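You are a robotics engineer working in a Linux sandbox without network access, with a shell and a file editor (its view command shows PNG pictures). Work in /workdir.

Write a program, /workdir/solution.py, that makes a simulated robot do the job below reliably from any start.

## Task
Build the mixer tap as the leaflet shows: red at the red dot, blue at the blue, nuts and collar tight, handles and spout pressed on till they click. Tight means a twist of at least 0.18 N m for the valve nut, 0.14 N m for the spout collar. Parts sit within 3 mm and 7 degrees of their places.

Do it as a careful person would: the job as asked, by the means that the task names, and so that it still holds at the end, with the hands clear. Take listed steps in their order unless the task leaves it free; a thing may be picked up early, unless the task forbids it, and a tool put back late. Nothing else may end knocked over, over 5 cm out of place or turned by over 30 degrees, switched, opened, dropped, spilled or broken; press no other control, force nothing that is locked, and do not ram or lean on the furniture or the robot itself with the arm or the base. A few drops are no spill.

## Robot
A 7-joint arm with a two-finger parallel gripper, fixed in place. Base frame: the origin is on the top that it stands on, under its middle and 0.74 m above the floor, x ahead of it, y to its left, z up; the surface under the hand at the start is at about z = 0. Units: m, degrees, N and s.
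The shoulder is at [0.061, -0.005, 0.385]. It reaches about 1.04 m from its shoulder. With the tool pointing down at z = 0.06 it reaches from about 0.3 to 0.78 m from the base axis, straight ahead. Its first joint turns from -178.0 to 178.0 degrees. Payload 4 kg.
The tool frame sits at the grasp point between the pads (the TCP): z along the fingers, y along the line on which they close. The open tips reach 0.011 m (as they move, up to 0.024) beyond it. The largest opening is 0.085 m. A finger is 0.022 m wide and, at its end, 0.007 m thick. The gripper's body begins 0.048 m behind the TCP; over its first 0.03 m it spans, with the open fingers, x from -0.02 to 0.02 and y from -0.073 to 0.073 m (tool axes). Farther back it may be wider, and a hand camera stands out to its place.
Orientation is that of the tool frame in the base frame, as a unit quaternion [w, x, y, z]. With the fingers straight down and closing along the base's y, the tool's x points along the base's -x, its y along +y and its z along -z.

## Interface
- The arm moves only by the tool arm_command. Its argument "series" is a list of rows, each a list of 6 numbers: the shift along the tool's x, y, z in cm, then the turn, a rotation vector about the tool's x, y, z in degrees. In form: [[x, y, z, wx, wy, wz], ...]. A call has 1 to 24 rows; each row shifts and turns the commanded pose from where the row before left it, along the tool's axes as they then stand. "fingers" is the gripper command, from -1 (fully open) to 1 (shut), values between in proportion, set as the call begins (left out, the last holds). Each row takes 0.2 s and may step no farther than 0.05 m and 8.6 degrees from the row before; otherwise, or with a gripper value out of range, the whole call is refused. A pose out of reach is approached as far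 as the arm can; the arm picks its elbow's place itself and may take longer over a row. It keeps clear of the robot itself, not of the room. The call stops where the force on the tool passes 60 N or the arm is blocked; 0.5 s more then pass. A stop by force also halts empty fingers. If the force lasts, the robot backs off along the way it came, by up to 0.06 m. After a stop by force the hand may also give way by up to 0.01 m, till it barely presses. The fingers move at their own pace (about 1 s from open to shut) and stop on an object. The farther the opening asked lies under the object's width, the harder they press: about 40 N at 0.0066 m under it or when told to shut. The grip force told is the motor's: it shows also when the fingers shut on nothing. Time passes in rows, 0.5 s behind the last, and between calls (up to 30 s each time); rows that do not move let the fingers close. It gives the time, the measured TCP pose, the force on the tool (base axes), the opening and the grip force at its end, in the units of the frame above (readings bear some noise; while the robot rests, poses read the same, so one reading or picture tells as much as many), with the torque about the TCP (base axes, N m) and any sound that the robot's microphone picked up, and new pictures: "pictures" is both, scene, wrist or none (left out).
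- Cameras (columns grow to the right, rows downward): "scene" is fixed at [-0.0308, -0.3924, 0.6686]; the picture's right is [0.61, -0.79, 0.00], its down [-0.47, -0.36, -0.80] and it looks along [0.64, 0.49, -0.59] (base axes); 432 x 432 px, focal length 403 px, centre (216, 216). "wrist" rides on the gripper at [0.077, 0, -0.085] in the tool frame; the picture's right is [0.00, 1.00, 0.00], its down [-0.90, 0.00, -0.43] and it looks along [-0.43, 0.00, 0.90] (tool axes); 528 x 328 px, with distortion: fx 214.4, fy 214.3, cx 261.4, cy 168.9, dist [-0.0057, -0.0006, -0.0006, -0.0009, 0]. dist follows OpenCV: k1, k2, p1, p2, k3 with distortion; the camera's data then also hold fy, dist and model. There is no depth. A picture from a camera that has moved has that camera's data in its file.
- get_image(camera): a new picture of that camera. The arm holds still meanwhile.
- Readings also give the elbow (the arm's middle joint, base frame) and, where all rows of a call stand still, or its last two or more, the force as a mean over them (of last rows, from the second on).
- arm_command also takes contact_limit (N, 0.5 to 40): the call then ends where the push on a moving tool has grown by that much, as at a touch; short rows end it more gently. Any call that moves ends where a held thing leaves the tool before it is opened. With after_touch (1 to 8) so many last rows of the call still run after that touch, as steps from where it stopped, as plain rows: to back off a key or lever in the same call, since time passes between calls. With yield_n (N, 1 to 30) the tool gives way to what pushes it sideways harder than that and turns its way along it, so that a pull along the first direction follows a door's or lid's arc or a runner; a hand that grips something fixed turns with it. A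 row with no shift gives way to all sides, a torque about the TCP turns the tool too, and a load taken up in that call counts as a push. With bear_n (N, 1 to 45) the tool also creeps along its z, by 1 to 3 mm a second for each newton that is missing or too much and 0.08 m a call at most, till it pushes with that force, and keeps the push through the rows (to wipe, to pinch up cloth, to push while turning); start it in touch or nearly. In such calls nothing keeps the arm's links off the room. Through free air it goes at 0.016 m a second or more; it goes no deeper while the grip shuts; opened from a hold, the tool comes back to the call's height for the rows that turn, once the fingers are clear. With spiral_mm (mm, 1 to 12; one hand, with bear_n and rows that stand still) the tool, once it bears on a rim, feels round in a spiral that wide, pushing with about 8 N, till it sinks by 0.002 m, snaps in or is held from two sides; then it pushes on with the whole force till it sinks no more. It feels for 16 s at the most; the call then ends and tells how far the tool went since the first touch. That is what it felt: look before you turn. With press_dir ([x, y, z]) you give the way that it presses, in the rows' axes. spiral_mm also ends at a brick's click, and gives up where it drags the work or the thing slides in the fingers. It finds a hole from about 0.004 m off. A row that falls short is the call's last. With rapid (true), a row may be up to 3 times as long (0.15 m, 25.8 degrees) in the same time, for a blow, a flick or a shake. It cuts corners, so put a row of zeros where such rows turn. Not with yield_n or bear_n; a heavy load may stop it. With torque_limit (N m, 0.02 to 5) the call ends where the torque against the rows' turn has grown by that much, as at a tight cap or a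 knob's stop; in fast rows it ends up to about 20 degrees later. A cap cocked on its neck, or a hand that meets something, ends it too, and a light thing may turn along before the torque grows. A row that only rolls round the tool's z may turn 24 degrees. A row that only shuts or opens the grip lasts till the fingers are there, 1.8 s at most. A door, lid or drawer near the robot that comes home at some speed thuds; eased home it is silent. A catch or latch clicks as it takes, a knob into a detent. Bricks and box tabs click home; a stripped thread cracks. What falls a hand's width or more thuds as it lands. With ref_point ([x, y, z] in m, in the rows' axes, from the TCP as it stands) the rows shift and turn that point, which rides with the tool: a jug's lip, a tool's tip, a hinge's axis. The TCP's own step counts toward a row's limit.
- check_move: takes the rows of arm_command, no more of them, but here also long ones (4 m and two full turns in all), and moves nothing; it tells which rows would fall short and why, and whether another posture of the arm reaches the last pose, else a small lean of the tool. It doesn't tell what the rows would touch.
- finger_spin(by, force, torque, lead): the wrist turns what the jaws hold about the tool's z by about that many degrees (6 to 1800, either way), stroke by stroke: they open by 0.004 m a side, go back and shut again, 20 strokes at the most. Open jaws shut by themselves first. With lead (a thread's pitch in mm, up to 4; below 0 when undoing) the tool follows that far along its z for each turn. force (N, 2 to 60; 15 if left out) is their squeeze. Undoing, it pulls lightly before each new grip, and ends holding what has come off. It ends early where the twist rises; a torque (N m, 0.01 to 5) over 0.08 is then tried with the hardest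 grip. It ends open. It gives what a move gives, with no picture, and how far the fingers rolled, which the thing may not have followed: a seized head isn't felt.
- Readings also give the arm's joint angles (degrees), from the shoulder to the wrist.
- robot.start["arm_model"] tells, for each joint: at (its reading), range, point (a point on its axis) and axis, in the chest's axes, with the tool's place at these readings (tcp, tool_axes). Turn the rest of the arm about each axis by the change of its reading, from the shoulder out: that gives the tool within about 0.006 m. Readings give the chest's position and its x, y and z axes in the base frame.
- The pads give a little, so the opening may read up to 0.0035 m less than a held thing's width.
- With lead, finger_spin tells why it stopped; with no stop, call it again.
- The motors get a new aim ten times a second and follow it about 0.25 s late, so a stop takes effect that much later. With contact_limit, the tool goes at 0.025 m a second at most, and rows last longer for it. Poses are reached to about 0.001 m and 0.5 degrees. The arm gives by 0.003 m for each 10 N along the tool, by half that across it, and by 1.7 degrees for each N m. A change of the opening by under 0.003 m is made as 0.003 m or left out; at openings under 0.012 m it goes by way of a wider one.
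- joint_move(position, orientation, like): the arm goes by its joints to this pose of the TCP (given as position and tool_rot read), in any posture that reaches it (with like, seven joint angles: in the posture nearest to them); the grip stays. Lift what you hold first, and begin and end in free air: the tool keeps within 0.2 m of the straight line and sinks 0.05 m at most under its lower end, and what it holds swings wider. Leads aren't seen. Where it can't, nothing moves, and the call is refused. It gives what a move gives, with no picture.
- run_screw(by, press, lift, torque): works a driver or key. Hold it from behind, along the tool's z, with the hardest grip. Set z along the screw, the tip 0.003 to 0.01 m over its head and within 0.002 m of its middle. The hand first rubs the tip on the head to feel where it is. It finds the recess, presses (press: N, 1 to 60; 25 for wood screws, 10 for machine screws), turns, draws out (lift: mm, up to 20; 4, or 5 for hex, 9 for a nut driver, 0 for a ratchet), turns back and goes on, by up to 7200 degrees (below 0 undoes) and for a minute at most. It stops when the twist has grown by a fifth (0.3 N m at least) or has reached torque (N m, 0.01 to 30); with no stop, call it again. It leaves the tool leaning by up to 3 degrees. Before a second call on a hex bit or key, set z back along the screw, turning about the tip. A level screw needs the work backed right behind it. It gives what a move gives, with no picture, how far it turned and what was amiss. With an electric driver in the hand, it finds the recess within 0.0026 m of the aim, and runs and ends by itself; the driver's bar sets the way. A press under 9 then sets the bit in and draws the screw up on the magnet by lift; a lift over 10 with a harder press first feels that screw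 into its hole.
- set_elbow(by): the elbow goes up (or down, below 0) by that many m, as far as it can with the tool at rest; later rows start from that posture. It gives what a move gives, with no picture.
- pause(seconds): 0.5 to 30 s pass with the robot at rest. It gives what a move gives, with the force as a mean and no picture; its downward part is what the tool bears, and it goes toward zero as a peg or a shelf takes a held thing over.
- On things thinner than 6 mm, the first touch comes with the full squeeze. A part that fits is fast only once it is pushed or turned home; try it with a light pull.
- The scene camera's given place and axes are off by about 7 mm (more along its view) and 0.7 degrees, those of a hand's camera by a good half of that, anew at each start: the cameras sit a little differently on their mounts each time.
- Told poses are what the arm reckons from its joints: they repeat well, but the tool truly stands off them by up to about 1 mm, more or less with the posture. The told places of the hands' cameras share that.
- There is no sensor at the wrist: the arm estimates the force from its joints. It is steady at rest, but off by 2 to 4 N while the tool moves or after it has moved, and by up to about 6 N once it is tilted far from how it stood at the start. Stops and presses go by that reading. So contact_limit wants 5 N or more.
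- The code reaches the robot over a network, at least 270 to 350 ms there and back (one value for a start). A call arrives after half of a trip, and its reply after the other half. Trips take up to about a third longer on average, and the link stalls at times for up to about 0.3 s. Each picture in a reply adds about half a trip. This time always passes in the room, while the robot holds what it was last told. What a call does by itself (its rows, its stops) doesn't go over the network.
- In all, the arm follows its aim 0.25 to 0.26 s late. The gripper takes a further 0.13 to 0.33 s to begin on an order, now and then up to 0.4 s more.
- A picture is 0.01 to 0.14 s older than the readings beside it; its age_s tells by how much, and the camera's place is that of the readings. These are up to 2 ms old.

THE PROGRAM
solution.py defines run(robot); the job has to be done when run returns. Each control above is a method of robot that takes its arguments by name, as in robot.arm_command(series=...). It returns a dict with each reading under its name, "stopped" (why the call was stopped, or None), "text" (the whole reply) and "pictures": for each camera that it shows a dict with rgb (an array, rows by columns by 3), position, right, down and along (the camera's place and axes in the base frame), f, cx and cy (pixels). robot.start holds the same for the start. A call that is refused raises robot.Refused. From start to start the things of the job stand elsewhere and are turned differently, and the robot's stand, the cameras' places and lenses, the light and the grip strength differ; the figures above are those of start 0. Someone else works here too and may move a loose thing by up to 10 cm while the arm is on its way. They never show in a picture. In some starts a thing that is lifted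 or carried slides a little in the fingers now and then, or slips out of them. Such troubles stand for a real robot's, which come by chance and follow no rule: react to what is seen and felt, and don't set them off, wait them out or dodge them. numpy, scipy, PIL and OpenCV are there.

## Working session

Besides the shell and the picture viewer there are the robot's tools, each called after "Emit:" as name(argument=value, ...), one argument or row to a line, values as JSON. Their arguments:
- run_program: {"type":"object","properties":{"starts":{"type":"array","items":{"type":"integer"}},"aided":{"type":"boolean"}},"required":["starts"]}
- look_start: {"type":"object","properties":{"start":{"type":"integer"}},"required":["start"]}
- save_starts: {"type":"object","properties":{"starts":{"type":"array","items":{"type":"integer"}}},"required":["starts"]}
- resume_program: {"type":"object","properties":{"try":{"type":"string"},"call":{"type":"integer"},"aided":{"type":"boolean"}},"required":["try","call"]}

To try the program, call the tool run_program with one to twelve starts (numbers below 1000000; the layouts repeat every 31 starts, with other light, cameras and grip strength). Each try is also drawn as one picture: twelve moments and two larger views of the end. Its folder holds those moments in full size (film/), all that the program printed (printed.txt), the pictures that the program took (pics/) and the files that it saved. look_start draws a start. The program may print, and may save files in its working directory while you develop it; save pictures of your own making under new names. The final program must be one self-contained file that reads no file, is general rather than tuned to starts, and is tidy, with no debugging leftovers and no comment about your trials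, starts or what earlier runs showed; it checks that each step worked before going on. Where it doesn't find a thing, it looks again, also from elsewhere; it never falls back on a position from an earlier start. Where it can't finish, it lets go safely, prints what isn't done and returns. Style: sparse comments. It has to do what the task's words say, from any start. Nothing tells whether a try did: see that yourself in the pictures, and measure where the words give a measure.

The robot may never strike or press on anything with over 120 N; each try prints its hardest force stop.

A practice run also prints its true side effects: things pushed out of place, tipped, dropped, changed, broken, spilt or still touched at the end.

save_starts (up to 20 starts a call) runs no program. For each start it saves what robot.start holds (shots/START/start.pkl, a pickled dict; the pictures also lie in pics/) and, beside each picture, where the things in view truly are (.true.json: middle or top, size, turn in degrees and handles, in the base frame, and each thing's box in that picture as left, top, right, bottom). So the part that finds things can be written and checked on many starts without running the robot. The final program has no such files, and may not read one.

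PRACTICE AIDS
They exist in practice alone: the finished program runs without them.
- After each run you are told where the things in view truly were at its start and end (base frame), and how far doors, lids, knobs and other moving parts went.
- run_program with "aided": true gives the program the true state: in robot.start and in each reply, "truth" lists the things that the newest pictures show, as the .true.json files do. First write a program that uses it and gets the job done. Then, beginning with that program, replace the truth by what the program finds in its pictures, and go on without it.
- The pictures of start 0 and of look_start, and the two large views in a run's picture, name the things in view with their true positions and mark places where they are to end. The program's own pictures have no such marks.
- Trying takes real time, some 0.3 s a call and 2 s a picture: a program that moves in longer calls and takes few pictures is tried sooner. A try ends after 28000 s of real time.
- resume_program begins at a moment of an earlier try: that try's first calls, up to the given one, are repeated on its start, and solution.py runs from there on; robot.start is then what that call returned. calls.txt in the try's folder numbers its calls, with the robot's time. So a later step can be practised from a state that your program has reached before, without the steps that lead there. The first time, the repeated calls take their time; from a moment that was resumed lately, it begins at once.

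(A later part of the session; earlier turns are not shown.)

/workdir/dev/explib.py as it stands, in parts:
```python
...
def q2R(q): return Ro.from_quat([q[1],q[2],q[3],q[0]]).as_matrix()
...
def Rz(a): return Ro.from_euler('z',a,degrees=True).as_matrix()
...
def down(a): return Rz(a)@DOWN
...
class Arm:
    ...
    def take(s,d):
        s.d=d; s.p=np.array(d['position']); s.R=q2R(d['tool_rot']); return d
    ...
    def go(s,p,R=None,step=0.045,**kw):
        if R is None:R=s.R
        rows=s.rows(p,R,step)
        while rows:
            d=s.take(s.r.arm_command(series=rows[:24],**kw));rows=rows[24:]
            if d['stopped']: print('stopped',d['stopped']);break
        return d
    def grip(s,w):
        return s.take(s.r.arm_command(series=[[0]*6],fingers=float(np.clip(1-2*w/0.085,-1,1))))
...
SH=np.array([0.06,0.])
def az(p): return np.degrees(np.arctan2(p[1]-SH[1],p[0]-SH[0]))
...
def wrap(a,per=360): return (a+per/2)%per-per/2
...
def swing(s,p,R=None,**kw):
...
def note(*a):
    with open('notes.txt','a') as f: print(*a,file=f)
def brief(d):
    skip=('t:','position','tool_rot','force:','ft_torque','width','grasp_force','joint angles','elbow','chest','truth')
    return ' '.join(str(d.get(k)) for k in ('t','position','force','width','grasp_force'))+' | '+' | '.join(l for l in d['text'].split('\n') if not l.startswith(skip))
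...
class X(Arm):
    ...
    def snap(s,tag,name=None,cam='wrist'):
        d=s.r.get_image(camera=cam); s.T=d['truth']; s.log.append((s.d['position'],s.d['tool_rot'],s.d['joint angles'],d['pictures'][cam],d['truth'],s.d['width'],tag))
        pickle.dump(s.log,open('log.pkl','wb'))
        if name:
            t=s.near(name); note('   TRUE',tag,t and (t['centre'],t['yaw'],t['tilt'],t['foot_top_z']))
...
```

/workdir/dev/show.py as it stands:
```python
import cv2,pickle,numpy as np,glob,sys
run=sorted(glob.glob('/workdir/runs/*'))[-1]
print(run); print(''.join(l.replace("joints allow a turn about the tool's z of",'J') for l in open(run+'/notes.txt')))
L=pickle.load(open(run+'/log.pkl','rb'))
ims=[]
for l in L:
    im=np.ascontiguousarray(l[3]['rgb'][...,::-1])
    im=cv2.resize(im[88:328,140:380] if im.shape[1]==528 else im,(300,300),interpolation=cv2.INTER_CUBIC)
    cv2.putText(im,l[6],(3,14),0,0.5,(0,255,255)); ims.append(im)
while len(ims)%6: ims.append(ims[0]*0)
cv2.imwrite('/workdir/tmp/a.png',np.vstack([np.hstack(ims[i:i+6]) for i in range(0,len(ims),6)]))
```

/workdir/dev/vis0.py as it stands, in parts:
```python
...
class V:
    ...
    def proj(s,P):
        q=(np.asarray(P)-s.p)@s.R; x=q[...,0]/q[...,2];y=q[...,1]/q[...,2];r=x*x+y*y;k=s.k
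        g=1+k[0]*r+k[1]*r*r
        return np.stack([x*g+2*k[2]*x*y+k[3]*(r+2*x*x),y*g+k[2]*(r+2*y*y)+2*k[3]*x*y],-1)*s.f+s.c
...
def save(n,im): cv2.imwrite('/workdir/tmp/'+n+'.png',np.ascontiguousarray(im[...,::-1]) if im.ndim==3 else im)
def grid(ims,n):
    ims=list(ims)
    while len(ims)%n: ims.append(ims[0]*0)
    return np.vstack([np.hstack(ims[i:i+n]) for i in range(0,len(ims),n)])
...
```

```bash
cd /workdir; python3 dev/show.py | cut -c1-260
```

```text
/workdir/runs/009_start3
   settle 1 [-0.2     0.      0.7364]
grip spout bush 256.3 [0.3323, 0.407, 0.0375] [-1.0, 0.6, 1.2] 0.022 27.0 | mean force: [-1.03, 0.6, 0.98] | J: [130.0, -320.0]
257.6 [0.3314, 0.4064, 0.1001] [0.4, 1.0, -1.1] 0.022 26.6 | J: [130.0, -320.0]
   TRUE held ([0.331, 0.407, 0.076], -107.0, 0, [0.063, 0.09])
   settle 5 [-0.3 -0.8  0. ]
   TRUE above ([0.511, 0.281, 0.093], -157.0, 0, [0.079, 0.107])
ins 272.6 [0.5105, 0.279, 0.0974] [-0.6, 0.7, 0.5] 0.022 27.2 | J: [100.0, -340.0]
   TRUE in ([0.51, 0.28, 0.074], -158.0, 0, [0.06, 0.087])
open 274.8 [0.5106, 0.2792, 0.0978] [-0.6, 0.7, 0.6] 0.0353 0.0 | mean force: [-0.65, 0.67, 0.58] | J: [100.0, -340.0]
   TRUE rel ([0.51, 0.28, 0.061], -156.0, 0, [0.047, 0.074])
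   settle 0 [-0.2    -0.2    -0.1304]
grip spout collar 289.4 [0.4061, 0.3957, 0.0258] [-0.7, -0.1, -0.4] 0.0375 49.6 | mean force: [-0.43, 0.05, -0.37] | J: [170.0, -270.0]
290.8 [0.4058, 0.3963, 0.0997] [-0.2, -0.5, 0.5] 0.0375 49.8 | J: [170.0, -270.0]
   TRUE held ([0.406, 0.396, 0.081], 105.0, 0, [0.074, 0.088])
   settle 5 [0.3 0.  0.2]
   TRUE above ([0.51, 0.28, 0.091], 15.0, 0, [0.084, 0.098])
ins 305.8 [0.5101, 0.2795, 0.0943] [-1.0, 0.1, 2.1] 0.0375 50.0 | J: [100.0, -340.0] | stopped in row 7: the force on the tool changed by as much as was asked; the commanded pose now lies on the row's line, as far along as the tool got
   TRUE in ([0.51, 0.28, 0.076], 15.0, 0, [0.069, 0.083])
bear 308.8 [0.5101, 0.2795, 0.0943] [-2.0, -0.8, 5.8] 0.0375 49.8 | mean force: [-1.89, -0.74, 5.5] | J: [100.0, -340.0]
373.8 [0.5103, 0.2799, 0.0915] [-0.9, 0.9, 0.8] 0.0567 0.1 | mean force: [-0.77, 0.41, 0.06] | fingers rolled: 800.0 | strokes: 5 [-0.16, -0.17, -0.09]
   TRUE spin ([0.51, 0.28, 0.072], -66.0, 0, [0.065, 0.079])
416.2 [0.5098, 0.2798, 0.0902] [-0.4, 0.3, -0.4] 0.0567 0.2 | mean force: [-0.52, 0.34, -0.36] | fingers rolled: 270.0 | strokes: 4 | stopped: the twist at the wrist rose to the torque asked for [0.02, -0.06, -0.03]
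   TRUE spin ([0.51, 0.28, 0.071], 21.0, 0, [0.064, 0.078])
the twist at the wrist rose to the torque asked for
   settle 0 [-0.1     0.1     0.6818]
grip valve shroud 428.2 [0.4738, 0.0242, 0.0294] [-1.1, 0.2, 0.6] 0.0437 48.0 | mean force: [-1.04, 0.19, 0.71] | J: [240.0, -240.0]
429.4 [0.4745, 0.0239, 0.1005] [-1.0, -0.5, -2.0] 0.0437 48.2 | J: [230.0, -240.0]
   TRUE held ([0.474, 0.024, 0.085], -17.0, 0, [0.071, 0.099])
   settle 5 [ 0.5 -0.8 -0.4]
   TRUE above ([0.435, 0.281, 0.134], -106.0, 0, [0.12, 0.148])
ins 448.4 [0.4357, 0.2798, 0.0892] [-0.2, -0.9, 2.0] 0.0437 48.5 | J: [100.0, -360.0] | stopped in row 22: the force on the tool changed by as much as was asked; the commanded pose now lies on the row's line, as far along as the tool got
   TRUE in ([0.435, 0.28, 0.074], -107.0, 0, [0.06, 0.087])
bear 451.4 [0.4361, 0.2801, 0.0891] [-1.7, -0.8, 9.2] 0.0437 48.9 | mean force: [-1.58, -1.12, 9.08] | J: [100.0, -360.0]
   TRUE bear ([0.436, 0.28, 0.074], -107.0, 0, [0.06, 0.087])
bear 454.5 [0.4355, 0.2811, 0.0845] [-8.6, -3.1, 29.2] 0.0431 48.0 | mean force: [-6.87, -3.49, 25.28] | J: [100.0, -360.0]
   TRUE bear ([0.436, 0.281, 0.074], -103.0, 0, [0.06, 0.087])
open 457.1 [0.4356, 0.2809, 0.0844] [-0.2, -0.3, 1.0] 0.0601 0.0 | mean force: [-0.29, -0.37, 1.14] | J: [100.0, -360.0]
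   TRUE rel ([0.436, 0.28, 0.074], -103.0, 0, [0.06, 0.087])
   settle 0 [ 0.1    -0.2     0.1292]
grip red tap handle 471.2 [0.2831, 0.3044, 0.0286] [-0.7, -0.5, 0.2] 0.0539 48.7 | mean force: [-0.98, 0.12, 1.26] | J: [200.0, -290.0]
472.8 [0.2827, 0.3035, 0.1005] [-0.6, 0.0, 0.9] 0.0539 48.5 | J: [200.0, -290.0]
   TRUE held ([0.283, 0.304, 0.086], 9.0, 1, [0.072, 0.1])
   settle 2 [0.3 0.  0.6]
   TRUE above ([0.436, 0.28, 0.13], -90.0, 1, [0.116, 0.145])
ins 485.4 [0.4357, 0.2798, 0.1249] [-0.9, 0.1, 1.4] 0.0539 49.1 | J: [100.0, -360.0] | stopped in row 11: the force on the tool changed by as much as was asked; the commanded pose now lies on the row's line, as far along as the tool got
   TRUE in ([0.436, 0.28, 0.105], -90.0, 0, [0.091, 0.12])
bear 488.4 [0.4363, 0.2804, 0.124] [-2.6, 0.1, 9.7] 0.0539 49.6 | mean force: [-2.04, 0.25, 8.31] | J: [100.0, -360.0]
   TRUE bear ([0.436, 0.281, 0.104], -90.0, 0, [0.09, 0.118])
bear 491.4 [0.4364, 0.2802, 0.1233] [-4.4, -1.9, 21.4] 0.0539 49.2 | mean force: [-3.89, -1.3, 19.37] | J: [100.0, -360.0]
   TRUE bear ([0.436, 0.28, 0.103], -90.0, 0, [0.089, 0.117])
bear 494.4 [0.4365, 0.2812, 0.1197] [-6.3, -3.3, 29.4] 0.0539 49.2 | mean force: [-5.62, -2.43, 27.32] | J: [100.0, -360.0] | heard: snap
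   TRUE bear ([0.436, 0.28, 0.104], -90.0, 1, [0.089, 0.118])
bear 497.3 [0.4354, 0.2817, 0.1056] [-9.6, -2.7, 33.3] 0.0536 47.1 | mean force: [-9.63, -3.6, 32.92] | J: [100.0, -360.0]
   TRUE bear ([0.435, 0.28, 0.104], -90.0, 0, [0.09, 0.118])
open 500.1 [0.4353, 0.2817, 0.1054] [-1.2, 0.2, 1.6] 0.0701 0.1 | mean force: [-1.19, 0.2, 1.77] | J: [100.0, -360.0]
   TRUE rel ([0.435, 0.28, 0.104], -90.0, 0, [0.09, 0.118])
   TRUE sp ([0.526, 0.401, 0.04], -105.0, 57, [-0.051, 0.131])
```

View /workdir/tmp/a.png

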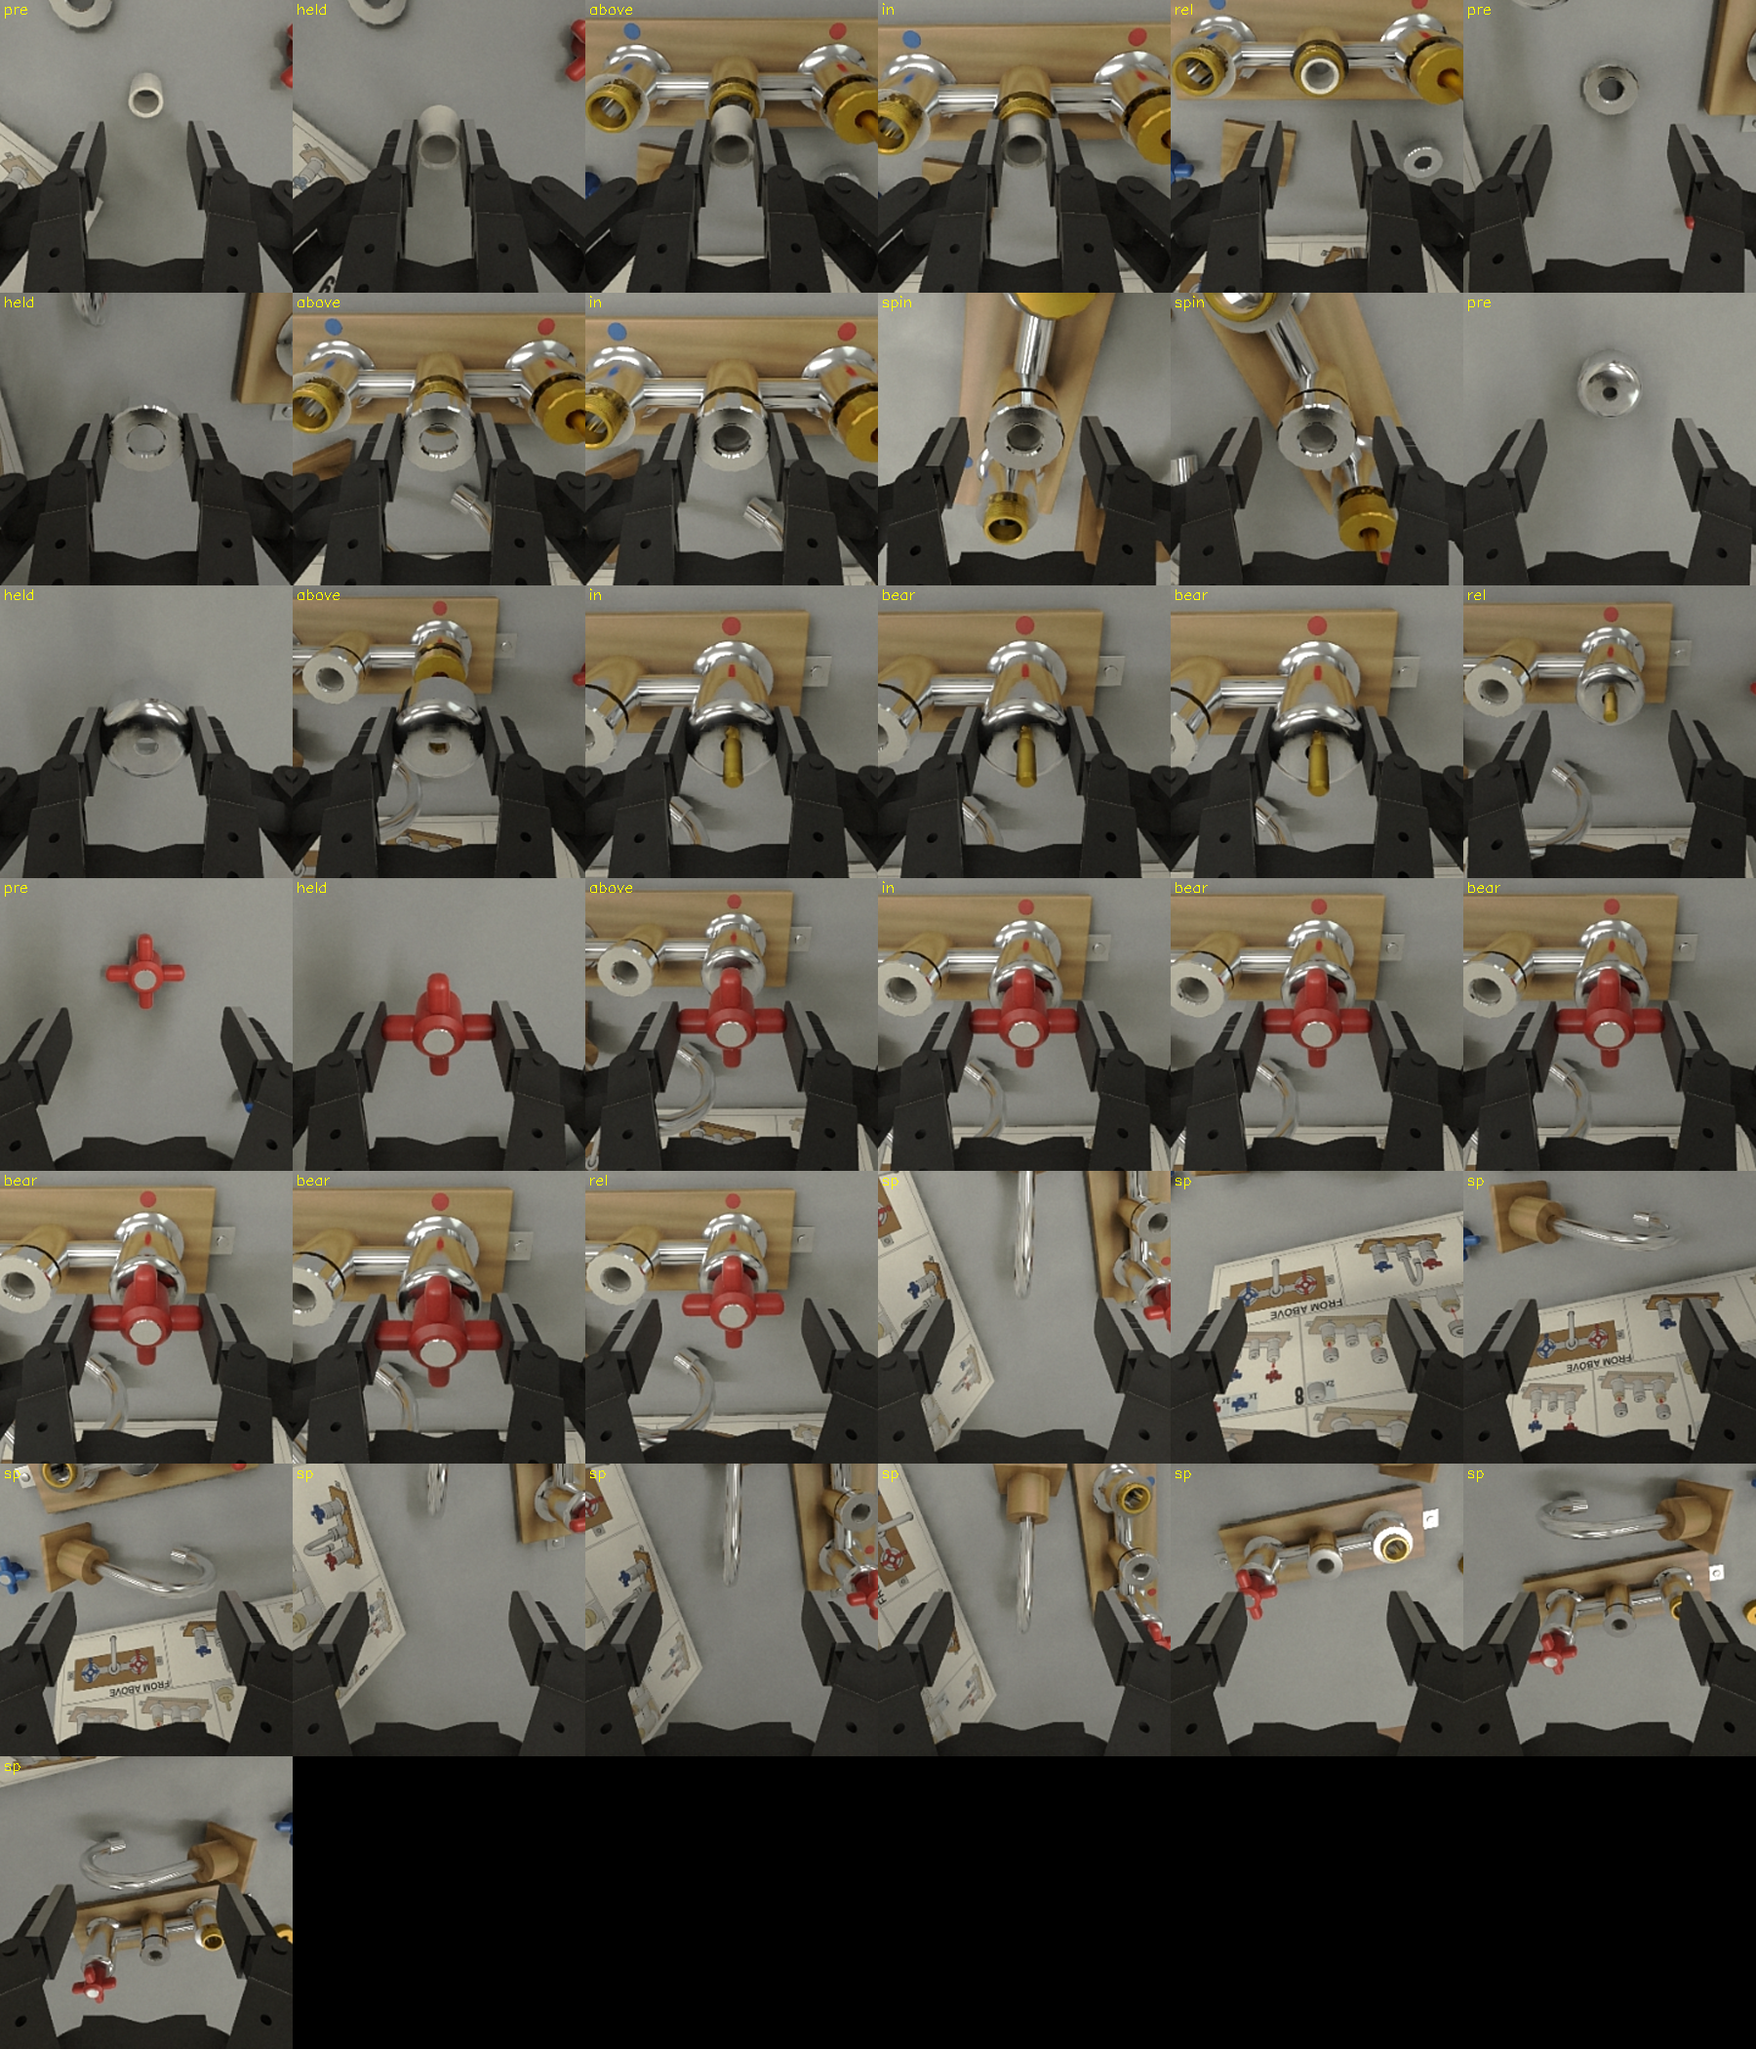

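```bash
cd /workdir && tail -9 runs/008_start3/calls.txt; cat dev/explib.py - > solution.py <<'EOF'
def yaw(a): return round(wrap(np.degrees(np.arctan2(a.R[1,0],a.R[0,0]))-180),1)
def run(robot):
    a=X.__new__(X); a.r=robot; a.log=[]; a.take(robot.pause(seconds=0.5)); R=down(90)
    for by in (40,90,100):
        d=a.take(robot.finger_spin(by=by,force=25,torque=0.25,lead=1.5)); note(by,brief(d),yaw(a),d['joint angles']); a.snap('spin','valve nut')
    for k in range(2):
        a.swing(a.p,down(190)); a.grip(0)
        for i in range(12):
            d=a.take(robot.arm_command(series=[[0,0,0,0,0,4]]*2)); t=[x for x in d['truth'] if x['name']=='valve nut']
            t=robot.get_image(camera='wrist')['truth']; t=[x for x in t if x['name']=='valve nut'][0]
            note(yaw(a),d['ft_torque'],d['force'],d['width'],t['yaw'],t['centre'],d.get('heard'))
        d=a.grip(0.045);note(d['ft_torque'])
    a.snap('end','valve nut')
EOF
```

```text
81 129.1 s get_image
82 163.3 s finger_spin
83 163.7 s get_image
84 197.9 s finger_spin
85 198.2 s get_image
86 241.8 s finger_spin
87 242.2 s get_image
88 243.8 s arm_command
89 244.1 s get_image
```

Emit:
resume_program(
  try="runs/008_start3",
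  call=85,
  aided=true,
)

```text
start 3: the program ran to its end; ended at 306 s after 62 calls; force stops 0; side effects: none; picture: runs/010_start3/film.png
truly, at the start (base frame, m): seat seal middle [0.488, 0.194, 0.007], turned -164.0 degrees; red cartridge middle [0.704, 0.035, 0.027], turned -37.0 degrees; valve shroud middle [0.474, 0.024, 0.014], turned -17.0 degrees; seat seal middle [0.842, 0.254, 0.007], turned -94.0 degrees; blue cartridge middle [0.168, 0.186, 0.027], turned 17.0 degrees; valve shroud middle [0.838, 0.374, 0.014], turned 97.0 degrees; spout bush middle [0.332, 0.407, 0.014], turned -107.0 degrees; valve nut middle [0.284, 0.22, 0.007], turned 107.0 degrees; red tap handle middle [0.283, 0.304, 0.014], turned 9.0 degrees; valve nut middle [0.701, 0.204, 0.007], turned -68.0 degrees; blue tap handle middle [0.662, 0.399, 0.014], turned -2.0 degrees; spout collar middle [0.406, 0.396, 0.007], turned 103.0 degrees; swan spout middle [0.527, 0.401, 0.089], turned -102.0 degrees; leaflet middle [0.481, 0.609, 0.133], turned 1.0 degrees; spout block middle [0.573, 0.391, 0.024], turned -12.0 degrees
truly, at the end (base frame, m): red cartridge middle [0.435, 0.28, 0.081], turned -123.0 degrees; valve shroud middle [0.474, 0.024, 0.014], turned -17.0 degrees; seat seal middle [0.842, 0.254, 0.007], turned -94.0 degrees; blue cartridge middle [0.168, 0.186, 0.027], turned 17.0 degrees; valve shroud middle [0.838, 0.374, 0.014], turned 97.0 degrees; spout bush middle [0.332, 0.407, 0.014], turned -107.0 degrees; valve nut middle [0.435, 0.28, 0.071], turned -7.0 degrees; red tap handle middle [0.283, 0.304, 0.014], turned 9.0 degrees; valve nut middle [0.701, 0.204, 0.007], turned -68.0 degrees; blue tap handle middle [0.662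, 0.399, 0.014], turned -2.0 degrees; spout collar middle [0.406, 0.396, 0.007], turned 103.0 degrees; swan spout middle [0.527, 0.401, 0.089], turned -102.0 degrees; spout block middle [0.573, 0.391, 0.024], turned -12.0 degrees; leaflet middle [0.481, 0.609, 0.133], turned 1.0 degrees
```

```bash
cd /workdir; python3 dev/show.py | cut -c1-260
```

```text
/workdir/runs/010_start3
40 206.4 [0.4347, 0.2793, 0.0926] [-0.1, 0.7, 1.0] 0.0521 0.1 | mean force: [0.03, 0.69, 0.94] | fingers rolled: 40.0 | strokes: 1 50.1 [60.5, 51.7, 37.8, 104.4, -48.3, 40.6, -124.7]
   TRUE spin ([0.435, 0.28, 0.072], -25.0, 0, [0.065, 0.079])
90 222.9 [0.4352, 0.2798, 0.092] [-0.6, -0.4, 0.1] 0.0521 0.1 | mean force: [-0.37, -0.42, 0.21] | fingers rolled: 90.0 | strokes: 2 20.4 [64.0, 53.8, 43.4, 104.5, -53.3, 43.6, -150.8]
   TRUE spin ([0.435, 0.28, 0.072], -114.0, 0, [0.065, 0.079])
100 247.6 [0.4348, 0.2796, 0.0919] [0.0, 0.3, -0.3] 0.0521 0.2 | mean force: [-0.08, 0.39, -0.32] | fingers rolled: 100.0 | strokes: 2 40.2 [61.5, 52.2, 38.8, 104.3, -48.5, 40.9, -134.8]
   TRUE spin ([0.435, 0.28, 0.071], 146.0, 0, [0.064, 0.078])
-177.8 [0.0, 0.09, 0.02] [0.0, 0.7, -0.8] 0.0347 138.0 [0.435, 0.28, 0.071] None
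174.3 [0.04, -0.01, -0.08] [0.3, -0.3, 0.1] 0.0347 130.0 [0.435, 0.28, 0.071] None
166.2 [0.1, 0.04, -0.07] [0.9, -0.6, 0.9] 0.0347 122.0 [0.435, 0.28, 0.071] None
157.9 [0.04, 0.01, -0.01] [0.4, -0.1, 0.2] 0.0347 114.0 [0.435, 0.28, 0.071] None
150.1 [0.15, -0.01, 0.06] [-0.2, -0.5, 1.1] 0.0347 106.0 [0.435, 0.28, 0.071] None
141.9 [0.11, 0.0, 0.03] [0.2, 1.6, -0.6] 0.0347 98.0 [0.435, 0.28, 0.071] None
134.0 [0.08, 0.06, -0.03] [0.6, 2.2, -0.5] 0.0347 90.0 [0.435, 0.28, 0.071] None
126.1 [-0.13, -0.17, -0.05] [-0.3, 3.6, 1.2] 0.0347 82.0 [0.435, 0.28, 0.071] None
118.0 [0.0, -0.11, -0.04] [0.0, 2.9, 0.4] 0.0347 74.0 [0.435, 0.28, 0.071] None
110.0 [0.21, -0.09, -0.04] [0.7, 1.3, 1.0] 0.0347 66.0 [0.435, 0.28, 0.071] None
101.9 [-0.01, 0.07, 0.06] [1.7, 2.4, 1.4] 0.0347 57.0 [0.435, 0.28, 0.071] None
93.8 [-0.03, 0.03, -0.08] [1.5, 3.5, 0.2] 0.0347 49.0 [0.435, 0.28, 0.071] None
[0.09, -0.16, -0.06]
-178.1 [-0.03, 0.09, -0.08] [0.3, 0.2, 1.0] 0.0353 44.0 [0.435, 0.28, 0.071] None
173.9 [0.24, 0.01, 0.01] [-0.4, -1.6, 1.1] 0.0353 36.0 [0.435, 0.28, 0.071] None
166.3 [-0.12, -0.19, 0.08] [-0.5, 0.8, 0.1] 0.0347 29.0 [0.435, 0.28, 0.071] None
158.2 [0.04, 0.02, 0.14] [-0.2, 0.4, 0.2] 0.0347 22.0 [0.435, 0.28, 0.071] None
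150.1 [-0.12, -0.22, 0.18] [-0.9, 1.0, 0.1] 0.0347 14.0 [0.435, 0.28, 0.071] None
143.5 [-0.17, 0.07, 0.53] [2.0, -0.1, 0.4] 0.0353 11.0 [0.435, 0.28, 0.071] None
134.6 [-0.15, 0.06, 0.17] [-0.2, 0.3, 1.6] 0.0353 2.0 [0.435, 0.28, 0.071] None
127.5 [-0.02, -0.12, 0.78] [-0.1, 2.9, 2.2] 0.0353 -4.0 [0.435, 0.28, 0.071] None
118.8 [0.08, -0.11, 0.4] [0.3, 0.1, 0.1] 0.036 -5.0 [0.435, 0.28, 0.071] None
110.4 [-0.05, -0.25, 0.13] [1.2, 1.5, -0.9] 0.036 -6.0 [0.435, 0.28, 0.071] None
101.9 [0.0, -0.28, -0.13] [0.4, 1.6, 0.6] 0.0353 -6.0 [0.435, 0.28, 0.071] None
95.4 [0.36, -0.2, 0.71] [0.2, -1.8, -0.4] 0.0353 -6.0 [0.435, 0.28, 0.071] None
[0.04, -0.06, -0.15]
   TRUE end ([0.435, 0.28, 0.071], -7.0, 0, [0.064, 0.078])
```

```bash
cd /workdir && cat dev/explib.py - > solution.py <<'EOF'
def run(robot):
    a=X(robot)
    a.swing([0.45,0.2,0.35],down(200))
    def side(xy,yaw,z=0.035,back=0.03,tilt=50):
        R=down(yaw); R2=R@Ro.from_euler('y',-tilt,degrees=True).as_matrix()
        p=np.r_[np.array(xy)+back*R[:2,0],z]
        a.go(np.r_[a.p[:2],0.26]); a.swing(np.r_[p[:2],0.26],R2); a.go(p,R2); a.snap('side')
    side([0.283,0.304],144); side([0.283,0.304],279,back=0.04,tilt=40,z=0.045)
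    side([0.474,0.024],180,tilt=40);side([0.704,0.035],180,tilt=45); side([0.701,0.204],270,tilt=40)
    side([0.527,0.401],258,z=0.17,back=0.04,tilt=60); side([0.527,0.401],258,z=0.2,back=0.06,tilt=40)
    a.go(np.r_[a.p[:2],0.26])
    for yaw in (258,168,100):
      for off in (0.077,0.0,-0.06):
        R=down(yaw); a.swing(np.r_[0.527,0.401,0.24]-off*R[:,0],R); a.snap('sp')
    for yaw,w in ((85,0.085),(175,0.085),(175,0.03),(265,0.03)):
        a.swing([0.74,0.0,0.22],down(yaw)); a.grip(w); a.snap('hand',cam='scene')
    for xy,tilt in (((0.168,0.186),15),((0.16,0.07),30),((0.14,0.23),10),((0.25,0.03),20),((-0.07,0.29),0)):
        R=Ro.from_rotvec(Rz(az(xy))[:,1]*np.radians(tilt)).as_matrix()@down(az(xy)+180)
        p=np.r_[xy,0.05]; 
        a.swing(np.r_[SH+0.36*Rz(az(xy))[:2,0],0.25],down(az(xy)+180))
        a.swing(p-0.1*R[:,2],R); note(xy,a.d['joint angles'],a.p-(p-0.1*R[:,2]));a.snap('near'); a.go(p-0.03*R[:,2],R); note(a.d['joint angles']); 
        note(robot.check_move(series=[[0,0,1,0,0,0]]*6)['text'])
        a.snap('hand',cam='scene'); a.go(p-0.1*R[:,2],R)
        a.swing(np.r_[SH+0.36*Rz(az(xy))[:2,0],0.25],down(az(xy)+180)); note(a.d['joint angles'])
EOF
```

```text
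(no output)
```

Emit:
run_program(
  starts=[3],
  aided=true,
)

```text
start 3: the program ran to its end; ended at 144 s after 100 calls; force stops 0; side effects: none; picture: runs/011_start3/film.png
truly, at the start (base frame, m): seat seal middle [0.488, 0.194, 0.007], turned -164.0 degrees; red cartridge middle [0.704, 0.035, 0.027], turned -37.0 degrees; valve shroud middle [0.474, 0.024, 0.014], turned -17.0 degrees; seat seal middle [0.842, 0.254, 0.007], turned -94.0 degrees; blue cartridge middle [0.168, 0.186, 0.027], turned 17.0 degrees; valve shroud middle [0.838, 0.374, 0.014], turned 97.0 degrees; spout bush middle [0.332, 0.407, 0.014], turned -107.0 degrees; valve nut middle [0.284, 0.22, 0.007], turned 107.0 degrees; red tap handle middle [0.283, 0.304, 0.014], turned 9.0 degrees; valve nut middle [0.701, 0.204, 0.007], turned -68.0 degrees; blue tap handle middle [0.662, 0.399, 0.014], turned -2.0 degrees; spout collar middle [0.406, 0.396, 0.007], turned 103.0 degrees; swan spout middle [0.527, 0.401, 0.089], turned -102.0 degrees; leaflet middle [0.481, 0.609, 0.133], turned 1.0 degrees; spout block middle [0.573, 0.391, 0.024], turned -12.0 degrees
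truly, at the end (base frame, m): seat seal middle [0.488, 0.194, 0.007], turned -164.0 degrees; red cartridge middle [0.704, 0.035, 0.027], turned -37.0 degrees; valve shroud middle [0.474, 0.024, 0.014], turned -17.0 degrees; seat seal middle [0.842, 0.254, 0.007], turned -94.0 degrees; blue cartridge middle [0.168, 0.186, 0.027], turned 17.0 degrees; valve shroud middle [0.838, 0.374, 0.014], turned 97.0 degrees; spout bush middle [0.332, 0.407, 0.014], turned -107.0 degrees; valve nut middle [0.284, 0.22, 0.007], turned 107.0 degrees; red tap handle middle [0.283, 0.304, 0.014], turned 9.0 degrees; valve nut middle [0.701, 0.204, 0.007], turned -68.0 degrees; blue tap handle middle [0.662, 0.399, 0.014], turned -2.0 degrees; spout collar middle [0.406, 0.396, 0.007], turned 103.0 degrees; swan spout middle [0.527, 0.401, 0.089], turned -102.0 degrees
```

```bash
cd /workdir; python3 dev/show.py | grep -v -E '^(t:|tool_rot|force|ft_|width|grasp|elbow|chest)' | cut -c1-260;  python3 -c "
import cv2,pickle,numpy as np
L=pickle.load(open('runs/011_start3/log.pkl','rb'))
ims=[l[3]['rgb'][...,::-1] for l in L]
z=lambda i,k:cv2.resize(i,None,fx=k,fy=k,interpolation=cv2.INTER_CUBIC)
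a=np.hstack([z(i[70:230,209:315][::-1,::-1],3) for i in ims[:5]])[:,:1584]
b=np.hstack([ims[5],ims[6],ims[7]]);c=np.hstack([ims[8],ims[10],ims[11]])
cv2.imwrite('tmp/a.png',np.vstack([a,b,c]))
"
```

```text
/workdir/runs/011_start3
stopped None t: 36.5
position: [0.543, 0.0249, 0.2609]
joint angles: [4.2, 64.1, 7.7, 39.2, -6.5, 117.6, 0.8]
out of reach, approached as far as the arm can: row 1 (row 1: joint 6 at its end (1 is at the shoulder); short by 0.007 m and 0.0 degrees)
J: [180.0, -180.0]
stopped None t: 40.4
position: [0.5532, 0.0284, 0.2613]
joint angles: [3.6, 64.7, 3.7, 36.7, -3.4, 117.7, 0.1]
out of reach, approached as far as the arm can: row 1 (row 1: joint 6 at its end (1 is at the shoulder); short by 0.015 m and 6.0 degrees)
J: [180.0, -180.0]
stopped None t: 44.2
position: [0.5626, 0.0409, 0.2595]
joint angles: [6.5, 65.2, 5.6, 35.0, -3.0, 117.2, 3.1]
out of reach, approached as far as the arm can: row 1 (row 1: joint 6 at its end (1 is at the shoulder); short by 0.033 m and 7.0 degrees)
J: [180.0, -180.0]
stopped None t: 47.9
position: [0.5638, 0.0585, 0.2597]
joint angles: [8.7, 65.4, 5.3, 34.2, -2.2, 117.3, 3.7]
out of reach, approached as far as the arm can: row 1 (row 1: joint 6 at its end (1 is at the shoulder); short by 0.031 m and 6.0 degrees)
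J: [180.0, -180.0]
(0.168, 0.186) [53.6, 32.2, -7.7, 129.3, 6.4, 34.3, -6.4] [-0.0003  0.0001 -0.0001]
[56.6, 43.5, -4.0, 133.8, 8.9, 18.1, -9.4]
would fall short: row 3, 4, 5, 6 (row 3: the arm would meet the robot's body; short by 0.006 m and 0.0 degrees; no clear posture reaches the last pose from here; it does with the tool turned by [7.0, 13.0, -4.0] degrees about the base axes)
[51.3, 19.9, -10.4, 115.6, 4.6, 45.0, -4.2]
(0.16, 0.07) [35.0, 39.0, 0.1, 129.1, 0.2, 42.0, -0.2] [ 0.0014  0.0012 -0.    ]
[35.1, 49.7, 0.1, 135.8, 0.4, 24.4, -0.5]
every row is in reach
[33.9, 19.3, -1.1, 115.7, 0.6, 45.1, -0.6]
(0.14, 0.23) [61.3, 30.7, -11.9, 130.3, 11.5, 30.0, -11.8] [ 0.0009 -0.0002 -0.0001]
[66.2, 42.2, -5.9, 134.0, 15.5, 14.5, -15.5]
every row is in reach
[60.1, 20.2, -13.8, 115.2, 6.8, 45.7, -7.1]
(0.25, 0.03) [13.6, 33.8, 6.4, 128.7, -4.8, 37.3, 5.5] [-0.0004 -0.0005 -0.0008]
[11.8, 44.8, 4.0, 133.1, -6.5, 22.6, 7.4]
every row is in reach
[15.3, 19.1, 8.6, 116.1, -4.0, 45.1, 4.5]
(-0.07, 0.29) [93.4, 32.5, -27.4, 129.1, 35.3, 25.2, -35.5] [-0.0005  0.0011 -0.0003]
[105.7, 42.0, -11.4, 130.9, 45.0, 11.1, -44.8]
every row is in reach
[83.0, 25.0, -41.0, 114.9, 21.6, 47.9, -21.7]
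```

View /workdir/tmp/a.png

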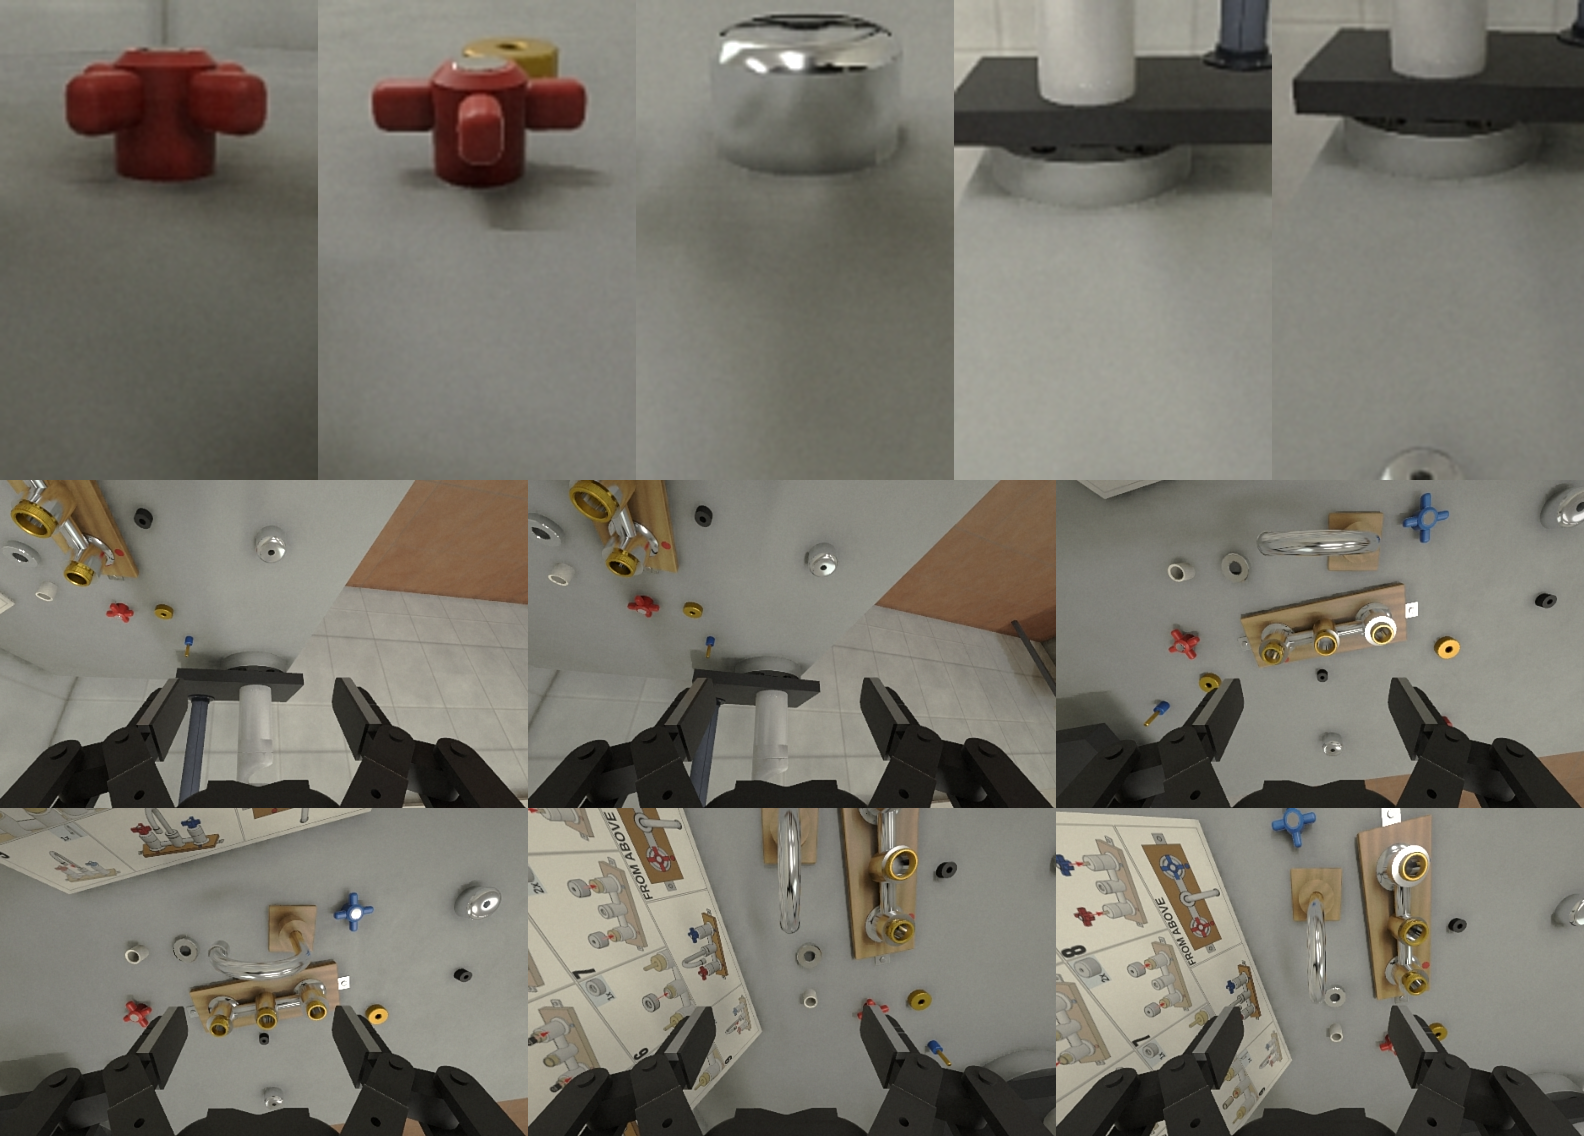

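```bash
cd /workdir && cat >> dev/vis0.py <<'EOF'
def plane(v,o,ex,ey,xr,yr,res,step=0.02,lab=1000):
    X,Y=np.meshgrid(np.arange(xr[0],xr[1],res),np.arange(yr[1],yr[0],-res))
    uv=v.proj(np.array(o)+X[...,None]*ex+Y[...,None]*ey).astype(np.float32)
    im=cv2.remap(v.rgb,uv[...,0],uv[...,1],cv2.INTER_CUBIC); im=(255*(im/255.)**0.65).astype(np.uint8)
    for x in np.arange(np.ceil(xr[0]/step)*step,xr[1],step):
        u=int(round((x-xr[0])/res)); cv2.putText(im,'%d'%round(x*lab),(u-8,10),0,0.35,(0,255,255))
        for y in np.arange(np.ceil(yr[0]/step)*step,yr[1],step):
            w=int(round((yr[1]-y)/res)); cv2.circle(im,(u,w),1,(0,255,0),-1); cv2.putText(im,'%d'%round(y*lab),(0,w+4),0,0.35,(0,255,255))
    return im
EOF
cat > tmp/t.py <<'EOF'
import sys; sys.path.insert(0,'/workdir/dev')
from vis0 import *
L=pickle.load(open('runs/011_start3/log.pkl','rb'))
H=[l for l in L if l[6]=='hand'];ims=[]
for l,ax in zip(H[:4],(0,1,1,0)):
    R=q2R(l[1]);ims.append(plane(V(l[3]),l[0],R[:,ax],-R[:,2],(-0.125,0.125),(-0.04,0.24),0.0006))
ims2=[]
for i,ax in ((13,0),(16,1),(5,1),(8,0)):
    d=pickle.load(open(f'shots/{i}/start.pkl','rb'));R=q2R(d['tool_rot'])
    ims2.append(plane(V(d['pictures']['scene']),d['position'],R[:,ax],-R[:,2],(-0.125,0.125),(-0.04,0.24),0.0006))
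ims3=[]
for i,z in ((12,0.1),(15,0.1),(8,0.1),(20,0.1)):
    d=pickle.load(open(f'shots/{i}/start.pkl','rb'))
    ims3.append(plane(V(d['pictures']['scene']),[0,0,z],np.eye(3)[0],np.eye(3)[1],(-0.25,0.25),(-0.24,0.32),0.0012,0.05,100))
save('a',grid(ims+ims2+ims3,4))
EOF
python3 tmp/t.py
```

```text
(no output)
```

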